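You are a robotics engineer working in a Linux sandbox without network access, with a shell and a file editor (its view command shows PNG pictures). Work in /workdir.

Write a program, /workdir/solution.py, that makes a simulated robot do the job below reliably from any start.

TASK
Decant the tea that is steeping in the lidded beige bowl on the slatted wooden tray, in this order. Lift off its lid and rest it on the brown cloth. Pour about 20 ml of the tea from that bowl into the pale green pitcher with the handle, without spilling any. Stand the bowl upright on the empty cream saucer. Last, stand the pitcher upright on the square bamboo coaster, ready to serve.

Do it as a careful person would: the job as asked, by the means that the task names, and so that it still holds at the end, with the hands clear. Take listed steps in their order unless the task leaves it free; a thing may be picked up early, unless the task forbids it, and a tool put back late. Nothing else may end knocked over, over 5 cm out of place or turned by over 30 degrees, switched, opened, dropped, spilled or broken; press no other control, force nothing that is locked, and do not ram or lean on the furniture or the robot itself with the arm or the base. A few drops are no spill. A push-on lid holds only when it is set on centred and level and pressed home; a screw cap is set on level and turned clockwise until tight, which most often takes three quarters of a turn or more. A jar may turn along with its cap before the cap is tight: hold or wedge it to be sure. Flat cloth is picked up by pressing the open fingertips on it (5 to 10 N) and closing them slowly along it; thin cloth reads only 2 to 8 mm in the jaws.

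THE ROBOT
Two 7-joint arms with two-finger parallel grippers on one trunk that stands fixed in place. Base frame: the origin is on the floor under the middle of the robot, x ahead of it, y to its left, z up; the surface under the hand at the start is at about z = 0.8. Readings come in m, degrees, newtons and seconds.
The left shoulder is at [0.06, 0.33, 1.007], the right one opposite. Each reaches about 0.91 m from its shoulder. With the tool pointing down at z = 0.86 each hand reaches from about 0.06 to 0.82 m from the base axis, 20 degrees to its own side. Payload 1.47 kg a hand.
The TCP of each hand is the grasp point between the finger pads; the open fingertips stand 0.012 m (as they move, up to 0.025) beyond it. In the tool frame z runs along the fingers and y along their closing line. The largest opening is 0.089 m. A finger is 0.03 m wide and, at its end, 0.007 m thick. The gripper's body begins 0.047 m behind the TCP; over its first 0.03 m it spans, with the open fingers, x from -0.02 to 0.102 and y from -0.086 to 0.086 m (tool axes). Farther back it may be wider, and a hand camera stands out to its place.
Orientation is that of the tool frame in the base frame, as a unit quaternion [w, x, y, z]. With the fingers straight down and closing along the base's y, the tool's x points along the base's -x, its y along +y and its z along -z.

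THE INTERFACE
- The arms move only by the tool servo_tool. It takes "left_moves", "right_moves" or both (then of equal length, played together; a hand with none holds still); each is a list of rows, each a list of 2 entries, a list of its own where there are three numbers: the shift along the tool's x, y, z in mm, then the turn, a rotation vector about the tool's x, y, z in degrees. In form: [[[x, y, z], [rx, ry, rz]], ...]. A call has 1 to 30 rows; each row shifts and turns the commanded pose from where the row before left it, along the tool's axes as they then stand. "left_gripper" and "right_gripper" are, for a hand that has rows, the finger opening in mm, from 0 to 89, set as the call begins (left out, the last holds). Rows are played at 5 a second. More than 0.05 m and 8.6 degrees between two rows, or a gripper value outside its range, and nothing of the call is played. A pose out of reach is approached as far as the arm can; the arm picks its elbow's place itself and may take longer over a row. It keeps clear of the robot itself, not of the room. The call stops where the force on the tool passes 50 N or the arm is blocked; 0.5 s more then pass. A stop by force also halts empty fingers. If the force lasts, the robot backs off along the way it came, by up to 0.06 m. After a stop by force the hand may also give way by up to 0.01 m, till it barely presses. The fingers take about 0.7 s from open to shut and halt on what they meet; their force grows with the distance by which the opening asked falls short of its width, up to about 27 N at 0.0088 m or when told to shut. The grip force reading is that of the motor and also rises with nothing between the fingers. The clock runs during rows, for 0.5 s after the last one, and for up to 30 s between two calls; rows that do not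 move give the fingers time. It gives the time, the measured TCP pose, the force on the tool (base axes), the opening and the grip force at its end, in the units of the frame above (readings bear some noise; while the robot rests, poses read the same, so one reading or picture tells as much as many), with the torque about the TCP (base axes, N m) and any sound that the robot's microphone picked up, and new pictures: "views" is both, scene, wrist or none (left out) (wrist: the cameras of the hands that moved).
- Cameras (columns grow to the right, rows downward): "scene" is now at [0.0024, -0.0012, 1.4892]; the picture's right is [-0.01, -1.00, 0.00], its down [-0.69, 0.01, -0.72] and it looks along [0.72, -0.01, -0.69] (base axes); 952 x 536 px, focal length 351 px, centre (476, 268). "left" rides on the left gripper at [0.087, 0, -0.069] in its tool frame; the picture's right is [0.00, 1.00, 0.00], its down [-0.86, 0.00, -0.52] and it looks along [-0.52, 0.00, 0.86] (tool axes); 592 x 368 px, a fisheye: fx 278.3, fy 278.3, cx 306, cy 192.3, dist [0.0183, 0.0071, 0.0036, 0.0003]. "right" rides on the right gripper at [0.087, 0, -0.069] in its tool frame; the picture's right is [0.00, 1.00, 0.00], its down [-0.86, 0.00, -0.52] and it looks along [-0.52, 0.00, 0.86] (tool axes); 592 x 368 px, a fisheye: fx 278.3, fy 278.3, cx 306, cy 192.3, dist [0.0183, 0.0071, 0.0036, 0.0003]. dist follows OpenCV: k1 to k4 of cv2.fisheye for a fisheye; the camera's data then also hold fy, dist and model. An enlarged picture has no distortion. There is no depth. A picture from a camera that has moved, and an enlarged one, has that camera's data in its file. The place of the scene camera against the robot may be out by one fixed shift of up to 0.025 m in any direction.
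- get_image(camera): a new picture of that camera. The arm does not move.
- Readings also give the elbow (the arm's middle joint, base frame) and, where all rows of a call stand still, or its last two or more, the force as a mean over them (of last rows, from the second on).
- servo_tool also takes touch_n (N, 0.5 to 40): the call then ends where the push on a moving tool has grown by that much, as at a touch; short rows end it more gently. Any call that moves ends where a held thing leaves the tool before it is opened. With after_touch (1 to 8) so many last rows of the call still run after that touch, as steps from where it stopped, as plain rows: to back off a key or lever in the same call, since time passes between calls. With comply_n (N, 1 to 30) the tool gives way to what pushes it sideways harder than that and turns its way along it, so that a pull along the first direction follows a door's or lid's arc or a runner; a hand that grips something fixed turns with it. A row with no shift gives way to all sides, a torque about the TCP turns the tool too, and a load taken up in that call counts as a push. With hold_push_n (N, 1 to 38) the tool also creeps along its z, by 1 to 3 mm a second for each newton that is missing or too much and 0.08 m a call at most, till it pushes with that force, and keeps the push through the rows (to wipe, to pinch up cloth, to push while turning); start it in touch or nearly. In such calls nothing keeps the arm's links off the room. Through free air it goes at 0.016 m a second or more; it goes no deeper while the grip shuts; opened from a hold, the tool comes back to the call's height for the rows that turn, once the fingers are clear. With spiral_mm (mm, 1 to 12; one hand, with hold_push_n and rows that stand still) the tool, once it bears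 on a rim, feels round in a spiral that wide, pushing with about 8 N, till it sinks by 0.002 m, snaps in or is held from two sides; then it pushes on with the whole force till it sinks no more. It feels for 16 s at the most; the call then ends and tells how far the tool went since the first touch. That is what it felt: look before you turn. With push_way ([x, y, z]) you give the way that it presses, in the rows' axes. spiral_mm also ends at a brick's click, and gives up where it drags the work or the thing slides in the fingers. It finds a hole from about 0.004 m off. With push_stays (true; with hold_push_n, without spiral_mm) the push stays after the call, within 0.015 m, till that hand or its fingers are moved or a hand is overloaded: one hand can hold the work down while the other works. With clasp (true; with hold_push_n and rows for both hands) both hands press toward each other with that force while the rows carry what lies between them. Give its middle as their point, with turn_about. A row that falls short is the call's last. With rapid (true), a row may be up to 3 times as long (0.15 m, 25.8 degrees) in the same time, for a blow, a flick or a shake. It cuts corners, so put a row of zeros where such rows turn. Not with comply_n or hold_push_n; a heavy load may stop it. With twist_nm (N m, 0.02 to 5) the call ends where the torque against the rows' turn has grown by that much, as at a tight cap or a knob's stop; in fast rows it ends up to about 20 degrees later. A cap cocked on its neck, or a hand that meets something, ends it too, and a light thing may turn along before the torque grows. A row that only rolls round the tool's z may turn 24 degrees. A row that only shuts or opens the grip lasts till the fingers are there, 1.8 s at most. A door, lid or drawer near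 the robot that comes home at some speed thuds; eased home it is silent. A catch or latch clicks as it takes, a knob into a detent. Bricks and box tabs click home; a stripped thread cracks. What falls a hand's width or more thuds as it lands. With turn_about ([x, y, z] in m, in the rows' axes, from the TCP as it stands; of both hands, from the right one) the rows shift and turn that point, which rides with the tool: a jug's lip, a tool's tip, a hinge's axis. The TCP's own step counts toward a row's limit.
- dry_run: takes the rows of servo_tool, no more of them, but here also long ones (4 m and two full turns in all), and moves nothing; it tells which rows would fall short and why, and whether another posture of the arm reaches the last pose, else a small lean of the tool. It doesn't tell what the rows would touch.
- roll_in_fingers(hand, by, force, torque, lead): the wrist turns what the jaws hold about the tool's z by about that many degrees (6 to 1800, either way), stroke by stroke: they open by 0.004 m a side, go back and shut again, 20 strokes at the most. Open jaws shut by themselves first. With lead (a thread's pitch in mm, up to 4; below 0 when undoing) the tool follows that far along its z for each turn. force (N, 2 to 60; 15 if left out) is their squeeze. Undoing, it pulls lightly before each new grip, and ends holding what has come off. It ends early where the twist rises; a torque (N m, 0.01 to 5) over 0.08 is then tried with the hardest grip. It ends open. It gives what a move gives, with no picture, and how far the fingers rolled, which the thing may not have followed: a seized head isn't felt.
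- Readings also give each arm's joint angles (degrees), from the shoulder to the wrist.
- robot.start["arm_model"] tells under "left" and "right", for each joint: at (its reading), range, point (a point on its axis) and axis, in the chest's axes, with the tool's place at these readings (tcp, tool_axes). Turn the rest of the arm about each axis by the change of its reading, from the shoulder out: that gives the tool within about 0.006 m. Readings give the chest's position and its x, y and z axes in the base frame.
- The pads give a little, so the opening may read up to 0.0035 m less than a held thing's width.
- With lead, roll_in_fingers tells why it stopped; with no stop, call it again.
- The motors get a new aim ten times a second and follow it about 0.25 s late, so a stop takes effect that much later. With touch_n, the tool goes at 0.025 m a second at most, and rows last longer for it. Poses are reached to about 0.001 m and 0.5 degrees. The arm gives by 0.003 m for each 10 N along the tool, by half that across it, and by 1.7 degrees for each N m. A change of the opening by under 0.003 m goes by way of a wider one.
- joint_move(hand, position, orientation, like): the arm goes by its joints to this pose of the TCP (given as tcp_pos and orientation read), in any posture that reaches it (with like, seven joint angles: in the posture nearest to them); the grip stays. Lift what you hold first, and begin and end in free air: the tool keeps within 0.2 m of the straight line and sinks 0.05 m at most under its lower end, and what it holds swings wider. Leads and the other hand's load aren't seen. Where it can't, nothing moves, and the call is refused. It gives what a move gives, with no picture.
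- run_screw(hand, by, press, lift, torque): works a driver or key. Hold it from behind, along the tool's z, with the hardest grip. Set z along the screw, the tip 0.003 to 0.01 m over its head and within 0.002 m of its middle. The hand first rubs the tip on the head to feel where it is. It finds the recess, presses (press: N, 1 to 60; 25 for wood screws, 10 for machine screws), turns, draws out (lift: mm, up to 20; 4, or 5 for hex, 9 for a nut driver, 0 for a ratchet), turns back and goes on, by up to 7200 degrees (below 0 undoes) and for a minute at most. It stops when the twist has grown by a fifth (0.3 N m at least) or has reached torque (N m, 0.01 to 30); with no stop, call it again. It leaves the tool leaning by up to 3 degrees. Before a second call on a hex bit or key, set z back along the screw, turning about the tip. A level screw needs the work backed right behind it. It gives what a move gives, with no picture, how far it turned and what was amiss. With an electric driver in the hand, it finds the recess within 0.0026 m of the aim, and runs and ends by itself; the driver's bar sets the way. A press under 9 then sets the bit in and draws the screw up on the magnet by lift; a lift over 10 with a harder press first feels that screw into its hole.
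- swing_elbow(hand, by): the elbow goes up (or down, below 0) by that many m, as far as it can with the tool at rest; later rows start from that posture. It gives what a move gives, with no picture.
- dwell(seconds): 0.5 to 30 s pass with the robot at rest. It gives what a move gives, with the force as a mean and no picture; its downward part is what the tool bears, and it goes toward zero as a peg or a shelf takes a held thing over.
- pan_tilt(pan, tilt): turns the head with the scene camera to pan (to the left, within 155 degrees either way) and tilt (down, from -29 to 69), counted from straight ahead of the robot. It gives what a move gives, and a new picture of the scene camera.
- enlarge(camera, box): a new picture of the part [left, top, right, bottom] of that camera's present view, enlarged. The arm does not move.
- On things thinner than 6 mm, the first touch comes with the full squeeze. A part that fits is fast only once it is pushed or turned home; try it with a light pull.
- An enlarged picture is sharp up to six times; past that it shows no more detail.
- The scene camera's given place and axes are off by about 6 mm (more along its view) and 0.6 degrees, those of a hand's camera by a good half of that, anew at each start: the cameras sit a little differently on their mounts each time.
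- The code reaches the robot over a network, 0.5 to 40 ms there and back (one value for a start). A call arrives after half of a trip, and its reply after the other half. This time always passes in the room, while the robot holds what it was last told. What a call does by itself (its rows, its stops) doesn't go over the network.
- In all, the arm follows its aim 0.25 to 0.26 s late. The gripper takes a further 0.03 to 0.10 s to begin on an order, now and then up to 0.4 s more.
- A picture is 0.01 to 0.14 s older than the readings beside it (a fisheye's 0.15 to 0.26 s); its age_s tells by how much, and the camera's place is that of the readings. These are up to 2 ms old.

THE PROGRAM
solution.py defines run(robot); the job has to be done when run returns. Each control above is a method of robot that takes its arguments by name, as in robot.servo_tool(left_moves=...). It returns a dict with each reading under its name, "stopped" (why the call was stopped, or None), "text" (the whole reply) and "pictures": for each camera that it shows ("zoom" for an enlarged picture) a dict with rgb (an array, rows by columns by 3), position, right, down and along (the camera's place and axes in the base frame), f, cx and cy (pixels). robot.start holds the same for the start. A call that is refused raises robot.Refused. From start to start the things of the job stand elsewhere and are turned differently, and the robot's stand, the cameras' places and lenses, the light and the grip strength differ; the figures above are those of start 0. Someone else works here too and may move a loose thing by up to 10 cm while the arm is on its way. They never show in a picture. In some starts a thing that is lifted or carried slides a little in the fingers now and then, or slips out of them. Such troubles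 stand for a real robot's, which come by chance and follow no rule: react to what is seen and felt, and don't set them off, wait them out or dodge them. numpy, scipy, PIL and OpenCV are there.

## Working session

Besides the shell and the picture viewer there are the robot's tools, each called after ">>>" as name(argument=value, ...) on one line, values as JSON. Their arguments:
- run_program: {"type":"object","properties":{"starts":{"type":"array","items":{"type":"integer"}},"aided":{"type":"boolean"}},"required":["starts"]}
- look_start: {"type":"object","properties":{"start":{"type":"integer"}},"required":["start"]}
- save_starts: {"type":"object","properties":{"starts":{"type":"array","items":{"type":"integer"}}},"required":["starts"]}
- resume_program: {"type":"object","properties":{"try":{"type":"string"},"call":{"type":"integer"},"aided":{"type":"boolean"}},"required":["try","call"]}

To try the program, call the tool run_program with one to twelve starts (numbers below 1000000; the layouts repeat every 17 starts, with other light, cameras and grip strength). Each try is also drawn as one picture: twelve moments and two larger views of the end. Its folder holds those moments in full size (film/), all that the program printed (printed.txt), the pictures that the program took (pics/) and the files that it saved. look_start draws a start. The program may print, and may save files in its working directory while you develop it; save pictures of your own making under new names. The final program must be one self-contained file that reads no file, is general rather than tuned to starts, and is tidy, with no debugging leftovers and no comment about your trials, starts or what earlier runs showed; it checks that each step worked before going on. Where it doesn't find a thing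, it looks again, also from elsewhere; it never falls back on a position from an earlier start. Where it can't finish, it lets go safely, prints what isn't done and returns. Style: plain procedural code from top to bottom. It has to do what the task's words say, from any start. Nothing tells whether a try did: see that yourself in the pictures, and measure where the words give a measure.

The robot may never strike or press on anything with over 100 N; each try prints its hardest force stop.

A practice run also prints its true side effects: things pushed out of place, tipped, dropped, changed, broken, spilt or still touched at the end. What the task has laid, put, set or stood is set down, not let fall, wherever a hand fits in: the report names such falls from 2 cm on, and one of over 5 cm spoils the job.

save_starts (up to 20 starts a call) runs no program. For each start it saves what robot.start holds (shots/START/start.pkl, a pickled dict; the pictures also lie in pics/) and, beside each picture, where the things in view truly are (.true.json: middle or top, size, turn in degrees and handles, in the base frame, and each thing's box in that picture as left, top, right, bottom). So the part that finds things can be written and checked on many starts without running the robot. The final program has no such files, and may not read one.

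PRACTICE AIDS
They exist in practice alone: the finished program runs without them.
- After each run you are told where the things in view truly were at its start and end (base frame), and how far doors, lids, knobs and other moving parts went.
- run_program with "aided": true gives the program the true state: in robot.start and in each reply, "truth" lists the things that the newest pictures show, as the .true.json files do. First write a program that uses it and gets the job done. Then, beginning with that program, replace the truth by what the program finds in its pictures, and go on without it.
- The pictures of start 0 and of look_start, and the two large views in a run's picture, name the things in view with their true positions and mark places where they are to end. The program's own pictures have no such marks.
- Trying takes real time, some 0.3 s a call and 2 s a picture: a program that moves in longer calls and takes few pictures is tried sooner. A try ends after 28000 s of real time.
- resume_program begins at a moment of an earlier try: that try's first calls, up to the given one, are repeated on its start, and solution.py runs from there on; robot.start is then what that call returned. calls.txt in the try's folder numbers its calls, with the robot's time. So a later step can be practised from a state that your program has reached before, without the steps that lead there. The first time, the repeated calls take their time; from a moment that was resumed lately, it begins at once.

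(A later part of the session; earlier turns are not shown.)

```bash
cd /workdir; cat src/b_geom.py src/c_pics.py; cat dev/lg.sh; cat dev/exp15.py; cat dev/wrap.py
```

```text
# ---------------------------------------------------------------- geometry

def way(heading):
    return np.array([np.cos(np.radians(heading)), np.sin(np.radians(heading)), 0.0])


def tool_axes(heading, pitch, roll=0.0):
    """Tool frame whose fingers point along heading, pitch below level, with the camera on top or rolled right."""
    c, s = np.cos(np.radians(pitch)), np.sin(np.radians(pitch))
    x, z = s * way(heading) + c * UP, c * way(heading) - s * UP
    return np.column_stack([x, np.cross(z, x), z]) @ Rotation.from_euler("z", roll, degrees=True).as_matrix()


def tipping(up):
    """Rotation that tips the vertical over to up."""
    return Rotation.align_vectors([up], [UP])[0].as_matrix()


def view_pose(target, heading, pitch, distance):
    """Tool pose from which the hand's camera looks straight at target."""
    axes = tool_axes(heading, pitch)
    return target - axes @ (CAMERA_PLACE + distance * CAMERA_VIEW), axes


def roll_for(load, tilt):
    """Roll of the hand that tips its load to the right till it leans by tilt in all."""
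    (x, y, z), pitch = load["up"], np.radians(load["pitch"])
    cosine = (np.cos(np.radians(tilt)) + z * np.sin(pitch)) / (np.cos(pitch) * np.hypot(x, y))
    return np.degrees(np.arccos(min(cosine, 1)) - np.arctan2(y, x))


def carrying(load, foot, heading, tilt=0.0):
    """Tool pose that brings the load's foot to the given place."""
    axes = tool_axes(heading, load["pitch"], roll_for(load, tilt) if tilt else 0)
    return foot - axes @ load["foot"], axes


def bearing(hand, place):
    dx, dy = place[:2] - SHOULDER[hand]
    return np.degrees(np.arctan2(dy, dx))


def apart(a, b):
    """Level distance between two places."""
    return np.linalg.norm(np.asarray(a)[:2] - np.asarray(b)[:2])


def unit(vectors):
    return vectors / np.linalg.norm(vectors, axis=-1, keepdims=True)


def at_height(place, z):
    return np.array([place[0], place[1], z])


def spokes(count, axis=UP):
    """Unit vectors all round an axis."""
    u = unit(np.cross([0.0, 1.0, 0.0], axis))
    angles = np.linspace(0, 2 * np.pi, count, endpoint=False)[:, None]
    return np.cos(angles) * u + np.sin(angles) * np.cross(axis, u)


# ---------------------------------------------------------------- pictures

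def prepare(raw, carrier):
    """A picture as the finders use it. carrier holds the axes of what the camera is mounted on."""
    tone = np.log(cv2.GaussianBlur(raw["rgb"].astype(np.float32), (0, 0), 0.8) + 4)
    pic = {
        "tone": tone, "hidden": np.zeros(tone.shape[:2], np.uint8), "carrier": carrier,
        "position": np.array(raw["position"], float),
        "axes": np.column_stack([raw["right"], raw["down"], raw["along"]]),
        "focal": np.array([raw["f"], raw.get("fy", raw["f"])]),
        "middle": np.array([raw["cx"], raw["cy"]]) - 0.5,
        "dist": raw["dist"] if raw.get("model") == "fisheye" else None,
    }
    if pic["dist"] is not None:
        rows, columns = np.indices(tone.shape[:2])
        pic["hidden"][np.hypot(columns - raw["cx"], rows - raw["cy"]) > 1.05 * raw["f"]] = 1
    return pic


def remount(pic, error):
    """The picture with its camera shifted and turned by a mounting error, given in the carrier's axes."""
    return dict(pic, position=pic["position"] + pic["carrier"] @ error[:3],
                axes=Rotation.from_rotvec(pic["carrier"] @ error[3:]).as_matrix() @ pic["axes"])


def project(pic, points):
    d = (points - pic["position"]) @ pic["axes"]
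    if pic["dist"] is None:
        scale = 1 / np.maximum(d[..., 2], 1e-3)
    else:
        off = np.hypot(d[..., 0], d[..., 1]) + 1e-9
        angle = np.arctan2(off, d[..., 2])
        scale = angle * np.polyval([*pic["dist"][::-1], 1], angle ** 2) / off
    return pic["middle"] + pic["focal"] * d[..., :2] * scale[..., None]


def read_pixels(pic, pixels):
    """Log colours at a 2-D array of pixels, and which of them are in view."""
    pixels = np.clip(pixels, -9, 9999).astype(np.float32)
    tone = cv2.remap(pic["tone"], pixels, None, cv2.INTER_LINEAR, borderMode=cv2.BORDER_REPLICATE)
    hidden = cv2.remap(pic["hidden"], pixels, None, cv2.INTER_NEAREST, borderValue=1)
    return tone, hidden == 0


def hide(pic, points):
    """Mark what lies behind the hull of these points as not in view."""
    cv2.fillConvexPoly(pic["hidden"], cv2.convexHull(project(pic, points).astype(np.int32)), 1)


def hide_round(pic, name, foot, up):
    radius, height = THINGS[name].size + 0.005, THINGS[name].height
    hide(pic, np.vstack([foot + share * height * up + radius * spokes(24, up) for share in (0.3, 1)]))


def plan_grid(middle, half, step):
    steps = np.arange(-round(half / step), round(half / step) + 1) * step
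    x, y = np.meshgrid(steps, steps, indexing="ij")
    return middle + np.stack([x, y, 0 * x], -1)


def counter_grey(pic):
    """Log colour of the bare counter before the robot, the reference for all colours."""
    tone, seen = read_pixels(pic, project(pic, plan_grid(np.array([0.42, 0.0, COUNTER]), 0.2, 0.005)))
    red, green, blue = tone[seen].T
    return np.median(green) + np.array([np.median(red - green), 0, np.median(blue - green)], np.float32)


def exposure(pic):
    """How much lighter than the reference the bare counter shows in this picture."""
    tone, seen = read_pixels(pic, project(pic, plan_grid(np.array([0.45, 0.0, COUNTER]), 0.4, 0.005)))
    bare = seen & has_colour(tone, "grey")
    return np.median(tone[bare][:, 1]) if bare.sum() > 200 else 0.0


def has_colour(tone, colour):
    red, blue = tone[..., 0] - tone[..., 1], tone[..., 2] - tone[..., 1]
    values = np.degrees(np.arctan2(red, -blue)), np.hypot(red, blue), tone[..., 1]
    return np.all([(low < v) & (v < high) for v, (low, high) in zip(values, COLOURS[colour])], axis=0)


# ---------------------------------------------------------------- finding things in a picture

def tray_outline(pic):
    """Corners of the largest red patch at the tray's height, or None."""
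    grid = plan_grid(np.array([0.6, 0.0, TRAY]), 0.6, 0.005)
    tone, seen = read_pixels(pic, project(pic, grid))
    red = cv2.morphologyEx((has_colour(tone, "red") & seen).astype(np.uint8), cv2.MORPH_CLOSE, np.ones((5, 5)))
    count, labels, stats, _ = cv2.connectedComponentsWithStats(red)
    areas = stats[1:, cv2.CC_STAT_AREA] * 0.005 ** 2
    if count < 2 or areas.max() < 0.03:
        return None
    return cv2.convexHull(grid[labels == 1 + areas.argmax()][:, :2].astype(np.float32))[:, 0]


def within(outline, grid):
    step = grid[1, 0, 0] - grid[0, 0, 0]
    corners = np.round((outline - grid[0, 0, :2]) / step)[:, ::-1].astype(np.int32)
    return cv2.fillConvexPoly(np.zeros(grid.shape[:2], np.uint8), corners, 1) > 0


def round_scores(pic, grid, name, least_seen):
    """For each grid point, how much of a circle about it looks like the thing's rim.

    A disc ends in an edge; a ring is paler than what lies on both sides of it.
    """
    colour, outline, radius = THINGS[name][:3]
    step = grid[1, 0, 0] - grid[0, 0, 0]
    tone, seen = read_pixels(pic, project(pic, grid))
    coloured, light = has_colour(tone, colour), tone[..., 2].copy()
    hits, views = np.zeros(seen.shape), np.zeros(seen.shape)
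    for spoke in spokes(48):
        def at(image, beyond):
            return np.roll(image, np.round(-(radius + beyond) * spoke[:2] / step).astype(int), (0, 1))
        if outline == "ring":
            strength = np.minimum((at(light, 0) - at(light, 0.005)) / 0.2, (at(light, 0) - at(light, -0.006)) / 0.1)
        else:
            strength = np.abs(at(tone, -step) - at(tone, step)).sum(-1) / 0.5
        in_view = at(seen, 0.004) & at(seen, -max(THINGS[name].insets))
        hits += np.clip(strength, 0, 1) * in_view * np.all([at(coloured, -d) for d in THINGS[name].insets], axis=0)
        views += in_view
    return hits / np.maximum(views, 48 * least_seen)


def square_scores(pic, grid, name, least_seen):
    """For each grid point, how well a square about it has the thing's colour, with bare counter around it."""
    colour, _, half = THINGS[name][:3]
    step = grid[1, 0, 0] - grid[0, 0, 0]
    tone, seen = read_pixels(pic, project(pic, grid))
    coloured, bare, seen = np.float32([has_colour(tone, colour) & seen, has_colour(tone, "grey") & seen, seen])
    offsets = plan_grid(np.zeros(3), 1.42 * (half + 0.015), step)

    def share(image, area):
        weights = area / area.sum()
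        return cv2.filter2D(image, -1, weights) / np.maximum(cv2.filter2D(seen, -1, weights), least_seen)

    scores = []
    for turn in np.arange(0, 90, 7.5):
        extent = np.maximum(abs(offsets @ way(turn)), abs(offsets @ way(turn + 90)))
        scores.append(share(coloured, extent < half) * share(bare, (extent >= half) & (extent < half + 0.015)))
    return np.max(scores, axis=0)


def rim_marks(pic, name, middle, axis, window):
    """Where each spoke crosses the thing's rim, within window of the given circle: (offsets, pixels, normals)."""
    colour, outline, radius = THINGS[name][:3]
    offsets = radius * spokes(96, axis)
    pixels = project(pic, middle + offsets)
    along = np.roll(pixels, -1, 0) - np.roll(pixels, 1, 0)
    normals = unit(along[:, ::-1] * [-1, 1])
    scale = pic["focal"][0] / np.linalg.norm(middle - pic["position"])
    lines = pixels[:, None] + np.arange(-window * scale - 1, window * scale + 1, 0.25)[:, None] * normals[:, None]
    tone, seen = read_pixels(pic, lines)
    if outline == "ring":
        strength = tone[:, 2:-2, 2]
    else:
        inward = read_pixels(pic, lines[:, 2:-2] - 0.003 * scale * normals[:, None])[0]
        light = np.exp(2.2 * tone)  # undoing the gamma keeps a blurred edge in its place
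        strength = np.linalg.norm(light[:, 4:] - light[:, :-4], axis=-1) * (0.2 + has_colour(inward, colour))
    best = np.where(seen[:, 4:] & seen[:, :-4], strength, -np.inf).argmax(1) + 2
    keep = read_pixels(pic, pixels[:, None] + np.array([[-2], [2]]) * normals[:, None])[1].all(1)
    return offsets[keep], lines[np.arange(len(lines)), best][keep], normals[keep]


def misfit(pic, marks, middle, turn=(0, 0, 0)):
    """Pixels by which a circle, turned about its middle, misses its marks."""
    offsets, pixels, normals = marks
    return ((project(pic, middle + offsets @ Rotation.from_rotvec(turn).as_matrix().T) - pixels) * normals).sum(1)


def solve(residuals, start):
    return least_squares(residuals, start, loss="cauchy", f_scale=0.6, x_scale=0.001)


def fit_level_rim(pic, name, middle, free=np.eye(2, 3)):
    """Middle of a level rim, from a near guess that may be off along the free directions."""
    for window in (0.006, 0.003, 0.0015):
        marks = rim_marks(pic, name, middle, UP, window)
        if len(marks[0]) >= 12:
            middle = middle + solve(lambda x: misfit(pic, marks, middle + x @ free), np.zeros(len(free))).x @ free
    return middle


def fit_free_rim(pic, name, middle, axis):
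    """Middle and axis of a rim in any pose, from a near guess, and the share of its marks that fit."""
    for window in (0.016, 0.010, 0.006, 0.003, 0.0015):
        marks = rim_marks(pic, name, middle, axis, window)
        if len(marks[0]) < 30:
            return middle, axis, 0.0
        across = 20 * spokes(4, axis)[:2]
        fit = solve(lambda x: misfit(pic, marks, middle + x[:3], x[3:] @ across), np.zeros(5))
        middle, axis = middle + fit.x[:3], Rotation.from_rotvec(fit.x[3:] @ across).apply(axis)
    return middle, axis, np.mean(abs(fit.fun) < 0.003 * pic["focal"][0])


def find(pic, name, near, reach, tray, shun=()):
    """Middle of the thing's outline, at near's height and within reach of near, or None."""
    _, outline, size, height, _, least_score = THINGS[name]
    wide = reach > 0.2
    grid = plan_grid(near, reach + 1.5 * size, 0.004 if wide else 0.002)
    scores = (square_scores if outline == "square" else round_scores)(pic, grid, name, 0.9 if wide else 0.33)
    scores *= np.linalg.norm(grid - near, axis=-1) <= reach
    scores *= within(tray, grid) == (near[2] - height > (COUNTER + TRAY) / 2)
    for place in shun:
        scores *= np.linalg.norm((grid - place)[..., :2], axis=-1) > size
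    best = grid[np.unravel_index(scores.argmax(), scores.shape)]
    if scores.max() < least_score:
        return None
    return best if outline == "square" else fit_level_rim(pic, name, best)


def lid_scores(pics, middles, axes):
    """For each pose of the lid, how much of its edge and of the pale ring of its knob shows where it should."""
    across = unit(np.cross([0.0, 1.0, 0.0], axes))
    around = spokes(16)[:, :2] @ np.stack([across, np.cross(axes, across)], axis=1)

    def tones(radius, height):
        points = (middles + height * axes)[:, None] + radius * around
        return np.array([read_pixels(pic, project(pic, points))[0] for pic in pics])

    dome, inside, outside = tones(0.029, 0.005), tones(0.035, 0.001), tones(0.039, 0)
    hollow, ring, beside = tones(0.007, 0.02), tones(0.010, 0.02), tones(0.013, 0.02)
    edge = np.clip((abs(inside - outside) - abs(inside - dome)).sum(-1) / 0.4, 0, 1) * has_colour(dome, "beige")
    knob = np.clip((ring - np.maximum(hollow, beside))[..., 1] / 0.08, 0, 1) * has_colour(hollow, "beige")
    return (0.2 + edge.mean((0, 2))) * (knob.mean((0, 2)) + knob.mean(2).max(0))


def find_fallen_lid(pics, near, bowl):
    """Middle and axis of the lid's edge at any height and tilt, from several views, and the score of that pose.

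    Poses are drawn at random; the best are kept and varied by less and less.
    """
    def clear_of_bowl(middles):
        off = np.linalg.norm((middles - bowl)[:, :2], axis=1)
        return (off > 0.06) | (middles[:, 2] > bowl[2] - 0.01) & ((off > 0.02) | (middles[:, 2] < bowl[2]))

    random = np.random.default_rng(0)
    middles = random.uniform(at_height(near - 0.13, COUNTER), at_height(near + 0.13, bowl[2] + 0.015), (400, 300, 3))
    beige = sum(has_colour(read_pixels(pic, project(pic, middles + 0.015 * spoke))[0], "beige")
                for pic in pics for spoke in spokes(6)).ravel()
    middles = middles.reshape(-1, 3)
    middles = np.resize(middles[np.argsort(-beige * clear_of_bowl(middles))[:6000]], (30000, 3))
    if apart(near, bowl) < 0.1:
        middles[:1500] = bowl - 0.006 * UP
    axes = unit(UP + random.normal(0, 0.7, middles.shape) * [1, 1, 0])
    for spread, kept in (0.003, 1000), (0.002, 600), (0.0015, 300), (0.001, 100), (0.0007, 30), (0.0004, 10), (0, 1):
        best = np.argsort(-lid_scores(pics, middles, axes) * clear_of_bowl(middles))[:kept]
        picks = np.resize(best, 10 * kept + 1000)
        shifts, leans = random.normal(0, spread, (2, len(picks), 3)) * (np.arange(len(picks)) >= kept)[:, None]
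        middles, axes = middles[picks] + shifts, unit(axes[picks] + leans / 0.03)
    return middles[0], axes[0], lid_scores(pics, middles[:1], axes[:1])[0]


def handle_heading(pic, rim):
    """Direction in which the pitcher's handle stands out, seen from straight above, or None."""
    headings = np.arange(0, 360, 2.0)
    points = rim - 0.015 * UP + np.array([[r * way(h) for r in np.arange(0.050, 0.066, 0.001)] for h in headings])
    tone, seen = read_pixels(pic, project(pic, points))
    green = (has_colour(tone, "green") & seen).mean(1)
    green = np.mean([np.roll(green, k) for k in range(-3, 4)], axis=0)
    return headings[green.argmax()] if green.max() > 0.15 else None


def tea_volume(pic, rim, axis):
    """Tea in the level bowl: the volume whose surface ends where the wall turns dark, or None."""
    volumes = np.arange(TEA_ML[0], TEA_ML[-1], 0.25)
    middles = rim - np.interp(volumes, TEA_ML, TEA_DEPTH)[:, None, None] * axis
    radii = np.interp(volumes, TEA_ML, TEA_RADIUS)[:, None, None]
    contrast = np.zeros(len(volumes))
    for shift in plan_grid(np.zeros(3), 0.0015, 0.0005).reshape(-1, 3):
        inside, outside = (read_pixels(pic, project(pic, middles + shift + (radii + side) * spokes(60)))[0]
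                           for side in (-0.0003, 0.0003))
        step = np.clip(outside[..., 1] - inside[..., 1], 0, 0.2) * has_colour(outside, "wall")
        contrast = np.maximum(contrast, step.mean(1))
    return volumes[contrast.argmax()] if contrast.max() > 0.05 else None
#!/bin/bash
# lg.sh run t0 t1 : compact log
awk -v a=$2 -v b=$3 '$1>=a && $1<=b' /workdir/runs/$1/log.txt | grep -v -E "OTHER|  picture|SLID|STOP" | uniq | sed -E 's/\] \[[-0-9., ]{35,}\] \[[-0-9., ]*\]/]/; s/stopped in row ([0-9]+) \(right hand\): (.{25}).*/stop \1 \2/; s/\.0([],])/\1/g' | awk '{ if ($2=="held") printf " | %s", substr($0, index($0,"[")); else printf "\n%s", $0 }' | cut -c1-170; echo

# ======== experiment: the bowl sinks in the fingers
_watch = watch_bowl; _n = {"k": 0}
def watch_bowl(job, box=None):
    pic = _watch(job, box); _n["k"] += 1
    when = _n.setdefault("when", WHEN[int(abs(job["robot"].start["right_tcp_pos"][0]) * 1e4) % len(WHEN)])
    if _n["k"] == when:
        Z = [[[0, 0, 0], [0, 0, 0]]]; r = job["robot"]
        r.servo_tool(right_moves=Z, right_gripper=WIDE); job["now"] = r.servo_tool(right_moves=Z * 2, right_gripper=70.6)
        _log("SINK", when, opening(job, "right"), show=True)
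    return pic
WHEN = (1, 2, 3, 4, 5, 7); WIDE = 76.5


# ======== development wrapper (logging only)
import pickle, builtins, traceback, time
_D = {"T": {}, "n": 0, "clock": 0, "q": None, "job": None, "pic": None}
_TN = {'bowl':'gaiwan bowl','saucer':'gaiwan saucer','pitcher':'tea pitcher','coaster':'bamboo coaster','cloth':'tea cloth','lid':'gaiwan lid'}
def _log(*a, show=False):
    with open('log.txt', 'a') as f: builtins.print('%.1f' % _D["clock"], *a, file=f)
    if show: builtins.print('%.0f' % _D["clock"], *a)
def print(*a): _log(*a, show=True)
def _r(x, k=1000, d=1): return (np.round(np.asarray(x, float) * k, d) + 0).tolist()
def _true(n):
    t = _D["T"].get(_TN.get(n))
    if t is None: return None
    c = np.array(t['centre'])
    return c - 0.0135 * way(t['yaw']) if n == 'pitcher' else c
class _Proxy:
    def __init__(s, robot): s.r = robot; s.start = robot.start; s.Refused = robot.Refused; s.note(robot.start)
    def note(s, r):
        job = _D["job"]; held = {l["name"]: h for h, l in job["load"].items() if l} if job else {}
        for t in r.get('truth', []):
            n = {v: k for k, v in _TN.items()}.get(t['name'])
            if not n:
                o = _D.setdefault('O', {}).setdefault(t['name'], [])
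                if all(np.linalg.norm(np.subtract(c, t['centre'])) > 0.005 for c in o):
                    if len(o) > (t['name'] in ('tea cup',)): _log('OTHER', t['name'], o[-1], t['centre'])
                    o.append(t['centre'])
                continue
            o = _D["T"].get(t['name']); _D["T"][t['name']] = t
            if n in held:
                p, R = pose({'now': r if 'right_tcp_pos' in r else job['now']}, held[n]); q = R.T @ (t['centre'] - p)
                _log('     held', n, _r(q, d=0), t['tilt'], t['yaw'])
                if _D["q"] and _D["q"][0] == n and np.linalg.norm(q - _D["q"][1]) > 0.0027: _log('SLID', n, _r(_D["q"][1], d=0), _r(q, d=0), t['tilt'], show=True)
                _D["q"] = (n, q); _D["held " + n] = True
            elif _D.pop("held " + n, None): _D["q"] = None; _log('     now at', n, t['centre'], t['tilt'])
            elif o and np.linalg.norm(np.subtract(o['centre'], t['centre'])) > 0.0035: _log('MOVED', n, o['centre'], t['centre'], t.get('tilt'), show=True)
    def __getattr__(s, name):
        def call(**k):
            r = getattr(s.r, name)(**k); _D["clock"] = r.get('clock', _D["clock"])
            where = '/'.join(f.name for f in traceback.extract_stack()[:-1] if f.name in globals() and f.name not in ('run', '_run', 'attempt', 'play', 'move', 'servo'))
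            h = k.get('hand') or ('left' if 'left_moves' in k else 'right')
            if name in ('servo_tool', 'joint_move'):
                _log(where, h[0], _r(r[h + '_tcp_pos']), _r(r[h + '_joint angles'], 1, 0), r[h + '_force'], r[h + '_width'], r[h + '_gripper_force'], [r[x] for x in r if 'sound' in x or 'hear' in x] or '', (r['stopped'] or '')[:150])
                if r['stopped'] and 'as was asked' not in r['stopped']: _log('STOP', where, r['stopped'][:200], show=True)
            s.note(r)
            if name in ('get_image', 'enlarge'):
                _D["n"] += 1; z = dict(r['pictures']['zoom' if name == 'enlarge' else k['camera']]); job = _D["job"]
                z.update(cam=k['camera'], read={a: b for a, b in job["now"].items() if a not in ('pictures', 'text', 'truth')}, truth=dict(_D["T"]), job=pickle.loads(pickle.dumps({a: b for a, b in job.items() if a not in ('robot', 'now')})))
                z['rgb'] = cv2.imencode('.png', z['rgb'])[1]
                pickle.dump(z, open('%02d_%s.pkl' % (_D["n"], where.split('/')[0]), 'wb')); _log('   picture', _D["n"], where, k['camera'])
            return r
        return call
_attempt, _find, _follow, _tea, _handle, _run, _calibrate = attempt, find, follow_bowl, tea_volume, handle_heading, run, calibrate
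def attempt(job, action): _D["job"] = job; _log('=====', action.__name__); return _attempt(job, action)
def find(pic, name, *a):
    p = _find(pic, name, *a); t = _true(name)
    _log('   find', name, None if p is None else _r(p), 'score %.2f' % _D.get('score', 0), 'err', None if p is None or t is None else _r((p - t)[:2])); return p
def follow_bowl(pic, load, place, axes):
    ok = _follow(pic, load, place, axes); up = axes @ load["up"]; t = _true('bowl')
    _log('   follow', ok, _r(load["foot"]), 'tilt %.1f side %.1f fwd %.1f' % (np.degrees(np.arccos(min(1, up[2]))), np.degrees(load["up"][1]), np.degrees(load["up"][2])), 'err', None if t is None else _r(place + axes @ load["foot"] + 0.028 * up - t)); return ok
def tea_volume(*a): v = _tea(*a); _log('   tea', v); return v
def handle_heading(*a): v = _handle(*a); _log('   handle', v, _D["T"].get('tea pitcher', {}).get('yaw')); return v
def calibrate(job, hand):
    _calibrate(job, hand); t = _true('bowl'); _log('   mount', _r(job["mount"][hand][:3]), _r(job["mount"][hand][3:], 57.3, 2), 'err', None if t is None else _r((job["place"]["bowl"] - t)[:2]))
_measure = measure_tea
def measure_tea(job):
    v = _measure(job)
    if WEIGH:
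        w = [job['robot'].dwell(seconds=30)['right_mean force'][2] for _ in range(WEIGH)]
        _log('tea', v, 'g %.1f +- %.1f' % (-np.mean(w) / 0.00981, np.std(w) / 0.00981 / len(w) ** .5), show=True)
    return v
WEIGH = 0
def run(robot): _run(_Proxy(robot))
```

```bash
cd /workdir; cat runs/061_start4/printed.txt | cut -c1-200 | head -50; dev/lg.sh 061_start4 55 200
```

```text
78 SLID bowl [9.0, 0.0, 8.0] [-1.0, 1.0, 5.0] 7
79 SINK 1 76.7
122 SLID bowl [0.0, 1.0, 6.0] [5.0, 0.0, 6.0] 2
125 Poured 20 ml.
128 STOP stand_bowl stopped in row 14 (right hand): the held thing left the tool; the commanded pose is now the measured one
128 SLID bowl [5.0, 0.0, 5.0] [10.0, 0.0, 7.0] 0
131 SLID bowl [10.0, 0.0, 7.0] [5.0, 0.0, 7.0] 2
154 MOVED bowl [0.753, -0.206, 0.884] [0.745, -0.218, 0.885] 11
157 stand_bowl: the bowl does not stand upright
182 STOP stand_bowl/lift_bowl/take/set_fingers stopped in row 2 (right hand): the held thing left the tool; the commanded pose is now the measured one
182 MOVED bowl [0.745, -0.218, 0.885] [0.758, -0.195, 0.882] 0
182 MOVED saucer [0.755, -0.203, 0.857] [0.763, -0.19, 0.857] 0
186 MOVED saucer [0.763, -0.19, 0.857] [0.762, -0.186, 0.857] 0
190 stand_bowl: the bowl is not in the fingers
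215 MOVED bowl [0.752, -0.203, 0.885] [0.763, -0.184, 0.882] 1
215 MOVED saucer [0.762, -0.186, 0.857] [0.768, -0.174, 0.857] 1
216 STOP stand_bowl/lift_bowl stopped in row 4 (right hand): the held thing left the tool; the commanded pose is now the measured one
216 MOVED saucer [0.768, -0.174, 0.857] [0.768, -0.17, 0.857] 0
219 SLID bowl [19.0, 0.0, 32.0] [-22.0, 0.0, 41.0] 23
223 stand_bowl: the bowl is not in the fingers
248 MOVED saucer [0.768, -0.17, 0.857] [0.765, -0.168, 0.857] 0
250 MOVED bowl [0.76, -0.187, 0.885] [0.766, -0.164, 0.883] 2
250 MOVED saucer [0.765, -0.168, 0.857] [0.771, -0.154, 0.858] 2
251 STOP stand_bowl/lift_bowl stopped in row 4 (right hand): the held thing left the tool; the commanded pose is now the measured one
251 MOVED saucer [0.771, -0.154, 0.858] [0.771, -0.15, 0.857] 0
254 SLID bowl [17.0, -2.0, 35.0] [-22.0, -1.0, 47.0] 11
258 stand_bowl: the bowl is not in the fingers
278 stand_bowl: the bowl has been moved
304 MOVED bowl [0.766, -0.162, 0.884] [0.768, -0.156, 0.884] 6
304 MOVED saucer [0.771, -0.15, 0.857] [0.774, -0.144, 0.857] 0
304 stand_bowl: the fingers met something on their way to the bowl
313 Not done: bowl on the saucer, pitcher on the coaster.

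57.0 pour_tea/lift_bowl/go_over/rise/shift r [523.2, 191.7, 1032.8] 0.0452 0.1  
59.0 pour_tea/lift_bowl/go_over/travel r [634.2, -232.2, 1051.4] 0.0452 0.0  
61.3 pour_tea/lift_bowl/go_over/sight r [634.9, -236.2, 1049.9] 0.0452 0.1  
61.3    find bowl [673.7, -227.1, 905.5] score 0.95 err [-0.3, -0.1]
61.3    find cup [633.9, -161.3, 882] score 0.72 err None
61.3    find cup None score 0.33 err None
61.3    find saucer [755.9, -202.2, 861] score 0.79 err [-0.1, 0.8]
65.3 pour_tea/lift_bowl r [645.4, -302.4, 967.8] 0.0452 0.0  
67.2 pour_tea/lift_bowl/sight r [647.5, -304.1, 906.1] 0.0452 0.2  
67.2    find bowl [674.5, -227.2, 905.5] score 0.91 err [0.5, -0.2]
72.6 pour_tea/lift_bowl/take r [672, -238.1, 874] 0.0887 0.0  
73.9 pour_tea/lift_bowl/take/set_fingers r [672, -237.9, 874.1] 0.0714 1.4  
76.8 pour_tea/lift_bowl r [669.4, -239.6, 917.1] 0.0714 1.8   | [9, 0, 8] 13 -91.0
76.8    follow True [-16.7, -0.5, 21.2] tilt 12.7 side 0.8 fwd -25.4 err [-0.2, 0.3, -0.8]
77.8 pour_tea/lift_bowl/watch_bowl r [669.5, -239.6, 916.8] 0.0767 1.3   | [-1, 1, 5] 7 -90.0
78.9 pour_tea/lift_bowl/watch_bowl r [669.4, -239.5, 916.6] 0.0767 23.8   | [0, 1, 5] 7 -90.0
78.9 SINK 1 76.7
81.3 pour_tea/lift_bowl r [670.2, -242.2, 959.6] 0.0767 23.3   | [0, 1, 5] 8 -91.0
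86.6 pour_tea r [263.4, 49.8, 958.7] 0.0767 23.1   | [0, 1, 6] 9 -35.0
89.1 pour_tea/measure_tea/measure_tea r [262.5, 49.7, 962.8] 0.0767 23.8   | [0, 0, 6] 20 -34.0
90.4 pour_tea/measure_tea/measure_tea/rest r [262.6, 49.6, 962.7] 0.0767 24.0   | [0, 1, 5] 20 -34.0
90.4    follow True [-28.3, 2.1, 8.7] tilt 20.5 side -1.4 fwd -6.2 err [-0.1, 0.4, -0.3]
90.4    tea None
94.1 pour_tea/measure_tea/measure_tea r [263.4, 50.2, 967.7] 0.0767 23.6   | [0, 1, 5] 0 -35.0
95.4 pour_tea/measure_tea/measure_tea/rest r [263.3, 50.1, 967.7] 0.0767 23.5   | [0, 1, 5] 0 -35.0
95.4    follow True [-28.6, 1.7, 9.1] tilt 0.7 side -1.5 fwd -6.9 err [-0.3, 0.2, -0.8]
95.4    tea 34.75
97.9 pour_tea/sight r [259, 48.5, 937.6] 0.0767 23.4   | [0, 0, 5] 26 -40.0
97.9    follow True [-28.6, 1.7, 9.1] tilt 25.8 side -1.5 fwd -6.9 err [0.1, 0.4, -0.9]
97.9    find pitcher [294.9, 148.8, 873] score 0.87 err [0, 2.9]
99.5 pour_tea/sight r [245.6, 58.3, 937.1] 0.0767 23.4   | [0, 1, 5] 26 -38.0
99.5    follow True [-28.6, 1.7, 9.1] tilt 26.3 side -1.5 fwd -6.9 err [-0.5, 0.1, -0.4]
99.5    find pitcher [295.4, 148.5, 873] score 0.90 err [0.4, 2.6]
101.5 pour_tea/sight r [248.4, 110.7, 929.8] 0.0767 23.5   | [0, 0, 6] 32 -39.0
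101.5    follow True [-28.6, 1.7, 9.1] tilt 31.6 side -1.5 fwd -6.9 err [0.2, 0.4, -0.8]
101.5    find pitcher [295, 148.6, 873] score 0.87 err [0, 2.7]
104.3 pour_tea/tip_bowl r [248.4, 111.6, 922.5] 0.0767 22.9   | [0, 0, 6] 39 -41.0
104.3    follow True [-28.6, 1.7, 9.1] tilt 38.5 side -1.5 fwd -6.9 err [0.1, 0.2, -1.1]
107.3 pour_tea/tip_bowl r [250.1, 112.2, 930.3] 0.0767 23.9   | [0, 1, 6] 46 -44.0
107.3    follow True [-28.6, 1.7, 9.1] tilt 45.9 side -1.5 fwd -6.9 err [-0.3, -0.3, -0.3]
109.7 pour_tea/tip_bowl r [250.2, 115.4, 935.4] 0.0767 23.0   | [0, 1, 6] 50 -45.0
109.7    follow True [-28.6, 1.7, 9.1] tilt 50.4 side -1.5 fwd -6.9 err [-0.3, -0.1, -0.2]
111.7 pour_tea/tip_bowl r [252, 115, 937] 0.0767 23.5   | [0, 1, 5] 53 -46.0
114.6 pour_tea/tip_bowl/rest r [251.9, 115, 936.9] 0.0767 23.6   | [0, 1, 5] 53 -46.0
114.6    follow True [-28.6, 1.7, 9.1] tilt 53.2 side -1.5 fwd -6.9 err [-0.6, 0.4, -0.7]
117.6 pour_tea/tip_bowl r [247.6, 110.1, 930.4] 0.0767 23.8   | [0, 1, 6] 32 -40.0
118.7 pour_tea/tip_bowl/rest r [247.5, 110, 930.3] 0.0767 23.9   | [0, 1, 6] 32 -40.0
121.8 pour_tea r [251.6, 61.4, 966.5] 0.0736 9.8   | [5, 0, 6] 2 -33.0
123.6 pour_tea/measure_tea/measure_tea r [253, 62.3, 971.2] 0.0736 9.8   | [4, 0, 6] 2 -33.0
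124.9 pour_tea/measure_tea/measure_tea/rest r [253.1, 62.3, 971.1] 0.0736 9.6   | [5, 0, 5] 2 -33.0
124.9    follow True [-23.8, 0.5, 9] tilt 1.3 side -0.2 fwd -6.1 err [-0.4, 0.8, -0.6]
124.9    tea 14.75
124.9 Poured 20 ml.
124.9 ===== stand_bowl
128.2 stand_bowl r [458.2, -96.2, 973.8] 0.07 1.9  stop 14 the held thing left the t | [10, 0, 7] 0 -67.0
130.9 stand_bowl r [612.7, -207.1, 974.9] 0.0733 9.2   | [5, 0, 7] 2 -95.0
133.4 stand_bowl/sight r [622.5, -218.1, 974.9] 0.0733 9.3   | [4, 1, 6] 29 -101.0 | [4, 0, 7] 29 -101.0
133.4    follow True [-23.8, 0.5, 9] tilt 30.1 side -0.2 fwd -6.1 err [-0.3, -0.9, -0.1]
133.4    find saucer [756.2, -202, 861] score 1.00 err [0.2, 1]
136.1 stand_bowl/set_down/lower_bowl r [751.3, -208.1, 962.7] 0.0733 9.9   | [5, 0, 7] 3 -95.0
138.6 stand_bowl/set_down/lower_bowl r [757.4, -200.7, 903.2] 0.0733 9.1   | [5, 1, 7] 18 -94.0
138.6    follow True [-23.9, 1.6, 10] tilt 17.9 side -0.9 fwd -5.9 err [0.3, -0.2, -1]
140.8 stand_bowl/set_down/lower_bowl r [751.2, -207.8, 894.7] 0.0733 9.9   | [5, 1, 7] 18 -94.0
143.6 stand_bowl/set_down/lower_bowl r [750.7, -209.6, 884.9] 0.0733 9.5  stop 11 the force on the tool cha | [4, 0, 7] 19 -94.0
144.7 stand_bowl/set_down/lower_bowl/set_fingers r [750.8, -209.2, 885] 0.0766 0.1  
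144.7      now at bowl [0.754, -0.206, 0.885] 11
147.0 stand_bowl/set_down/lower_bowl r [751, -209.3, 882.6] 0.0766 0.0  stop 7 the force on the tool cha
148.1 stand_bowl/set_down/lower_bowl/set_fingers r [751.1, -209.6, 882.7] 0.0799 0.1  
149.2 stand_bowl/set_down/set_fingers r [751.1, -209.5, 883.6] 0.0834 0.1  
150.9 stand_bowl/set_down/draw_back/set_fingers r [751.4, -209.8, 885] 0.0847 0.0  
153.6 stand_bowl/set_down/draw_back/shift r [720.4, -264, 913.1] 0.0847 0.0  
153.6 MOVED bowl [0.753, -0.206, 0.884] [0.745, -0.218, 0.885] 11
155.1 stand_bowl/sight r [724.3, -259.6, 928.4] 0.0847 0.0  
155.1    find bowl [747.1, -214.1, 909.5] score 0.99 err [2.1, 3.9]
156.7 stand_bowl/sight r [713.2, -271.4, 929.8] 0.0847 0.0  
156.7    find bowl [745.2, -217.5, 909.5] score 0.96 err [0.2, 0.5]
156.7 stand_bowl: the bowl does not stand upright
156.7 ===== let_go
158.0 let_go/draw_back/set_fingers r [714.5, -270.9, 930.7] 0.089 0.0  
160.9 let_go/draw_back/shift r [682.1, -327.9, 954.5] 0.089 0.1  
162.8 let_go/park/rise/shift r [681.2, -327.7, 1030.3] 0.089 0.1  
165.6 let_go/park/travel r [469.8, -379.7, 1220] 0.089 0.0  
166.3 let_go/park/travel l [469.7, 379.4, 1219.7] 0.0887 0.2  
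166.3 ===== search_again
166.3 ===== stand_bowl
168.1 stand_bowl/lift_bowl/go_over/travel r [705.6, -223.5, 1054.1] 0.089 0.0  
169.6 stand_bowl/lift_bowl/go_over/sight r [705.6, -224.5, 1054.8] 0.089 0.1  
169.6    find bowl [746.1, -215.1, 909.5] score 0.94 err [1.1, 2.9]
169.6    find cup [634, -162.1, 882] score 0.77 err None
169.6    find cup None score 0.24 err None
169.6    find saucer None score 0.13 err None
173.4 stand_bowl/lift_bowl r [710.4, -288.4, 972.2] 0.089 0.1  
175.3 stand_bowl/lift_bowl/sight r [712.4, -284.7, 911] 0.089 0.0  
175.3    find bowl [745, -218.5, 909.5] score 0.92 err [0, -0.5]
180.3 stand_bowl/lift_bowl/take r [742, -230.9, 875.2] 0.089 0.1  
181.6 stand_bowl/lift_bowl/take/set_fingers r [742.3, -233.4, 879.4] 0.071 0.1  stop 2 the held thing left the t
181.6 MOVED bowl [0.745, -0.218, 0.885] [0.758, -0.195, 0.882] 0
181.6 MOVED saucer [0.755, -0.203, 0.857] [0.763, -0.19, 0.857] 0
182.8 stand_bowl/lift_bowl/take/set_fingers r [742.2, -232.4, 877.3] 0.0712 1.0  
185.7 stand_bowl/lift_bowl r [739.7, -228.9, 918.8] 0.0707 0.4   | [-23, 0, 41] 23 -96.0
185.7 MOVED saucer [0.763, -0.19, 0.857] [0.762, -0.186, 0.857] 0 | [-23, 0, 41] 23 -96.0
185.7    follow False [-14.5, -3.6, 22.8] tilt 13.1 side 0.4 fwd -26.0 err [-12, -18.3, 39.5]
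187.1 stand_bowl/lift_bowl/watch_bowl/watch_bowl/rest r [739.6, -228.8, 918.6] 0.0707 0.0   | [-23, 0, 41] 23 -96.0
187.1    follow False [-14.5, -3.6, 22.8] tilt 13.1 side 0.4 fwd -26.0 err [-12.2, -18.3, 39.3]
188.6 stand_bowl/lift_bowl/watch_bowl/watch_bowl/rest r [739.7, -228.8, 918.6] 0.0707 0.6   | [-22, -1, 41] 23 -96.0
188.6    follow False [-14.5, -3.6, 22.8] tilt 13.1 side 0.4 fwd -26.0 err [-12.1, -19.3, 39.3]
190.1 stand_bowl/lift_bowl/watch_bowl/watch_bowl/rest r [739.7, -228.8, 918.6] 0.0707 0.0   | [-22, -1, 41] 23 -96.0
190.1 stand_bowl: the bowl is not in the fingers
190.1 ===== let_go
191.2 let_go/draw_back/set_fingers r [739.9, -229.2, 920.1] 0.0886 0.0  
191.2      now at bowl [0.752, -0.203, 0.885] 12
193.9 let_go/draw_back/shift r [710.6, -289.5, 937.7] 0.0886 0.1  
196.0 let_go/park/rise/shift r [711.4, -290.8, 1029.1] 0.0886 0.1  
198.8 let_go/park/travel r [469.8, -379.4, 1219.9] 0.0886 0.0  
199.5 let_go/park/travel l [470, 379.4, 1219.6] 0.0887 0.1  
199.5 ===== search_again
199.5 ===== stand_bowl
```

```bash
cd /workdir; ls dev; cat dev/exp14.py; ls runs/061_start4 | head -70; sed -n 70,100p runs/061_start4/calls.txt | cut -c1-120
```

```text
aided1.py
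aided2.py
build.sh
cal0.npy
clear.py
col.py
ev.py
exp1.py
exp10.py
exp11.py
exp12.py
exp13.py
exp14.py
exp15.py
exp2.py
exp3.py
exp4.py
exp5.py
exp6.py
exp7.py
exp8.py
exp9.py
final_051.py
gate.py
geo.py
iksim.py
kin.py
lay.py
lg.sh
lib0.py
lib1.py
m.png
m2.png
mock.py
mock_all.txt
mock_m.txt
mont.py
pk.py
pours.py
prog.py
pt.py
pv.py
reach.py
reg.py
sheet0.png
sheet12.png
sheet6.png
src_021
src_022
src_035
src_039
src_044
src_050
stat.py
sub.py
sv.py
t1.py
t10.py
t11.py
t12.py
t13.py
t14.py
t15.py
t16.py
t17.py
t18.py
t19.py
t2.py
t20.py
t21.py
t22.py
t23.py
t24.py
t25.py
t26.py
t3.py
t4.py
t5.py
t6.py
t7.py
t8.py
t9.py
table.py
vol.py
wid.py
wid2.py
wrap.py

def run(robot):
    job = {"robot": robot, "now": robot.start, "place": {}, "load": {"right": None, "left": None}}
    T = lambda n="gaiwan bowl": [t for t in job["now"]["truth"] if t["name"] == n][0]
    def state(tag):
        p, R = pose(job, "right"); t = T(); q = R.T @ (t["centre"] - p) * 1000
        print(tag, "(%.0f %.0f %.0f t%.0f w%.1f f%.0f)" % (*q, t["tilt"], opening(job, "right"), job["now"]["right_gripper_force"]), (job["now"]["stopped"] or "")[:60], end=";")
        return q[0] > -30
    Z = [[[0, 0, 0], [0, 0, 0]]]
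    state("start")
    robot.get_image(camera="right")
    p0, R0 = pose(job, "right"); hd = np.degrees(np.arctan2(R0[1, 2], R0[0, 2])); P = np.degrees(np.arcsin(-R0[2, 2]))
    for wide in 0, 77, 79, 81, 83, 85:
        print()
        if wide:
            if wide < opening(job, "right") + 3.3: continue
            servo(job, "right", Z, right_gripper=wide); state(wide)
            servo(job, "right", Z * 2, right_gripper=70.6)
        elif opening(job, "right") < 74: continue
        if not state("shut"): return
        for pitch, roll, spin in (P, 30, 30), (P, 49, 5), (P, 0, 20), (24, 0, 20), (P, 0, 20):
            move(job, "right", p0, tool_axes(hd, pitch, roll), spin=spin)
            rest(job, "right", 5)
            if not state("%.0f/%d" % (pitch, roll)): return
        robot.get_image(camera="right")
01_look_round.pkl
02_look_round.pkl
03_look_round.pkl
04_look_round.pkl
05_look_round.pkl
06_look_round.pkl
07_look_round.pkl
08_look_round.pkl
09_rest_lid.pkl
10_rest_lid.pkl
11_rest_lid.pkl
12_pour_tea.pkl
13_pour_tea.pkl
14_pour_tea.pkl
15_pour_tea.pkl
16_pour_tea.pkl
17_pour_tea.pkl
18_pour_tea.pkl
19_pour_tea.pkl
20_pour_tea.pkl
21_pour_tea.pkl
22_pour_tea.pkl
23_pour_tea.pkl
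24_pour_tea.pkl
25_stand_bowl.pkl
26_stand_bowl.pkl
27_stand_bowl.pkl
28_stand_bowl.pkl
29_stand_bowl.pkl
30_stand_bowl.pkl
31_stand_bowl.pkl
32_stand_bowl.pkl
33_stand_bowl.pkl
34_stand_bowl.pkl
35_stand_bowl.pkl
36_stand_bowl.pkl
37_stand_bowl.pkl
38_stand_bowl.pkl
39_stand_bowl.pkl
40_stand_bowl.pkl
41_stand_bowl.pkl
42_stand_bowl.pkl
43_stand_bowl.pkl
44_stand_bowl.pkl
45_stand_bowl.pkl
46_stand_bowl.pkl
47_stand_bowl.pkl
48_stand_bowl.pkl
calls.txt
film
film.png
log.txt
pics
printed.txt
solution.py
70 118.7 s servo_tool
71 121.8 s servo_tool
72 123.6 s servo_tool
73 124.9 s servo_tool
74 124.9 s enlarge
75 128.2 s servo_tool
76 130.9 s servo_tool
77 133.4 s servo_tool
78 133.4 s get_image
79 136.1 s servo_tool
80 138.6 s servo_tool
81 138.6 s get_image
82 140.8 s servo_tool
83 143.6 s servo_tool
84 144.7 s servo_tool
85 147.0 s servo_tool
86 148.1 s servo_tool
87 149.2 s servo_tool
88 150.9 s servo_tool
89 153.6 s servo_tool
90 155.1 s servo_tool
91 155.1 s get_image
92 156.7 s servo_tool
93 156.7 s get_image
94 158.0 s servo_tool
95 160.9 s servo_tool
96 162.8 s servo_tool
97 165.6 s joint_move
98 166.3 s joint_move
99 168.1 s joint_move
100 169.6 s servo_tool
```

```bash
cd /workdir; cat runs/061_start6/printed.txt | cut -c1-200 | head -50; dev/lg.sh 061_start6 85 150
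```

```text
124 SLID bowl [8.0, 0.0, 9.0] [2.0, 4.0, 7.0] 44
126 SLID bowl [2.0, 4.0, 7.0] [4.0, 2.0, 8.0] 47
126 SINK 5 74.0
196 Poured 21 ml.
273 The tea is decanted and ready to serve.

86.9 pour_tea/lift_bowl r [657.4, -152.1, 966.6] 0.0887 0.1  
88.8 pour_tea/lift_bowl/sight r [656.8, -153.1, 906.6] 0.0887 0.0  
88.8    find bowl [674, -75.7, 905.5] score 0.96 err [0, 1.3]
94.0 pour_tea/lift_bowl/take r [670.4, -88.6, 873.6] 0.0887 0.1  
95.3 pour_tea/lift_bowl/take/set_fingers r [670.5, -88.7, 873.7] 0.071 1.1  
98.2 pour_tea/lift_bowl r [671.6, -88.3, 916.8] 0.0717 1.4   | [8, 0, 9] 4 -88.0
98.2    follow True [-18.3, -0.8, 17.3] tilt 2.7 side 0.1 fwd -15.9 err [-0.7, 0.9, 0]
100.6 pour_tea/lift_bowl r [671.4, -90.2, 957.4] 0.0717 2.2   | [8, 0, 8] 8 -88.0
105.3 pour_tea r [252.9, -140.2, 959.1] 0.0717 1.2   | [7, 0, 9] 8 -41.0
107.5 pour_tea/measure_tea/measure_tea r [252.9, -140.1, 964.4] 0.0717 1.7   | [8, 0, 9] 1 -41.0
108.8 pour_tea/measure_tea/measure_tea/rest r [253, -140.2, 964.4] 0.0717 1.5   | [8, 0, 9] 1 -41.0
108.8    follow True [-18.7, -0.3, 17.9] tilt 1.0 side -0.7 fwd -16.5 err [-1.2, 0, -0.5]
108.8    tea 35.0
111.2 pour_tea/sight r [241.3, -141.5, 928.3] 0.0717 1.7   | [8, 1, 9] 26 -50.0
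111.2    follow True [-18.7, -0.3, 17.9] tilt 25.9 side -0.7 fwd -16.5 err [-1.4, 0.2, 0.2]
111.2    find pitcher [281, -48.8, 873] score 0.89 err [0.5, 2.2]
112.8 pour_tea/sight r [231.4, -140.4, 929.5] 0.0717 1.4   | [8, 0, 9] 26 -47.0
112.8    follow True [-18.7, -0.3, 17.9] tilt 25.9 side -0.7 fwd -16.5 err [-0.9, 0.1, 0.4]
112.8    find pitcher [280.2, -49.8, 873] score 0.86 err [-0.2, 1.3]
114.8 pour_tea/sight r [231.2, -88.9, 922.6] 0.0717 1.7   | [9, 0, 9] 32 -49.0
114.8    follow True [-18.7, -0.3, 17.9] tilt 32.1 side -0.7 fwd -16.5 err [-1.4, 0.1, 0]
114.8    find pitcher [280.3, -49.5, 873] score 0.90 err [-0.2, 1.6]
117.6 pour_tea/tip_bowl r [230.1, -88, 916] 0.0717 1.8   | [8, 0, 9] 38 -52.0
117.6    follow True [-18.7, -0.3, 17.9] tilt 37.8 side -0.7 fwd -16.5 err [-0.8, 0.4, 0.1]
120.8 pour_tea/tip_bowl r [231, -85.5, 925.3] 0.0717 1.3   | [8, 0, 8] 46 -54.0
120.8    follow True [-18.7, -0.3, 17.9] tilt 46.4 side -0.7 fwd -16.5 err [-1.2, 1.3, 0.5]
123.2 pour_tea/tip_bowl r [231, -84.3, 928.3] 0.0717 1.4   | [8, 0, 9] 50 -56.0
123.2    follow True [-18.7, -0.3, 17.9] tilt 50.1 side -0.7 fwd -16.5 err [-0.8, 0.8, 0.1]
124.2 pour_tea/tip_bowl/watch_bowl r [230.5, -84.5, 928.9] 0.0763 1.5   | [2, 4, 7] 44 -45.0
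125.8 pour_tea/tip_bowl/watch_bowl r [230.4, -84.4, 928.4] 0.074 10.8   | [4, 2, 8] 47 -46.0
125.8 SINK 5 74.0
127.9 pour_tea/tip_bowl r [230.8, -84.2, 932.1] 0.074 10.4   | [4, 3, 8] 49 -46.0
130.8 pour_tea/tip_bowl/rest r [230.8, -84.2, 932.1] 0.074 11.1   | [4, 3, 8] 49 -46.0
130.8    follow True [-23.8, 4.2, 9.9] tilt 49.5 side -5.4 fwd -1.1 err [-1.6, 0.8, 0.7]
133.7 pour_tea/tip_bowl r [236, -95.5, 925.7] 0.074 10.2   | [3, 2, 8] 33 -43.0
134.8 pour_tea/tip_bowl/rest r [235.9, -95.5, 925.7] 0.074 10.4   | [3, 2, 8] 33 -43.0
137.9 pour_tea r [240.9, -141.6, 962.1] 0.074 10.9   | [3, 2, 8] 0 -42.0
139.4 pour_tea/measure_tea/measure_tea r [240.4, -141.7, 967.1] 0.074 11.0   | [3, 3, 8] 0 -42.0
140.7 pour_tea/measure_tea/measure_tea/rest r [240.5, -141.7, 967.1] 0.074 11.0   | [3, 2, 8] 0 -42.0
140.7    follow True [-24.1, 4.3, 9.8] tilt 0.7 side -5.1 fwd -1.6 err [-1.4, 0.7, 0.6]
140.7    tea 20.0
143.2 pour_tea/sight r [233.7, -146.7, 933.3] 0.074 10.7   | [4, 2, 8] 25 -43.0
143.2    follow True [-24.1, 4.3, 9.8] tilt 25.6 side -5.1 fwd -1.6 err [-1.1, 0.5, 0.5]
143.2    find pitcher [280.5, -49.4, 873] score 0.80 err [0.1, 1.7]
145.2 pour_tea/sight r [235.1, -93.8, 926.3] 0.074 11.0   | [4, 2, 8] 32 -43.0
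145.2    follow True [-24.1, 4.3, 9.8] tilt 32.0 side -5.1 fwd -1.6 err [-0.5, 0.6, 0.1]
145.2    find pitcher [280.5, -49.2, 873] score 0.82 err [0, 1.9]
147.8 pour_tea/tip_bowl r [236.1, -94, 920.6] 0.074 10.8   | [4, 2, 8] 38 -45.0
147.8    follow True [-24.1, 4.3, 9.8] tilt 38.4 side -5.1 fwd -1.6 err [-0.3, 0.5, 0]
```

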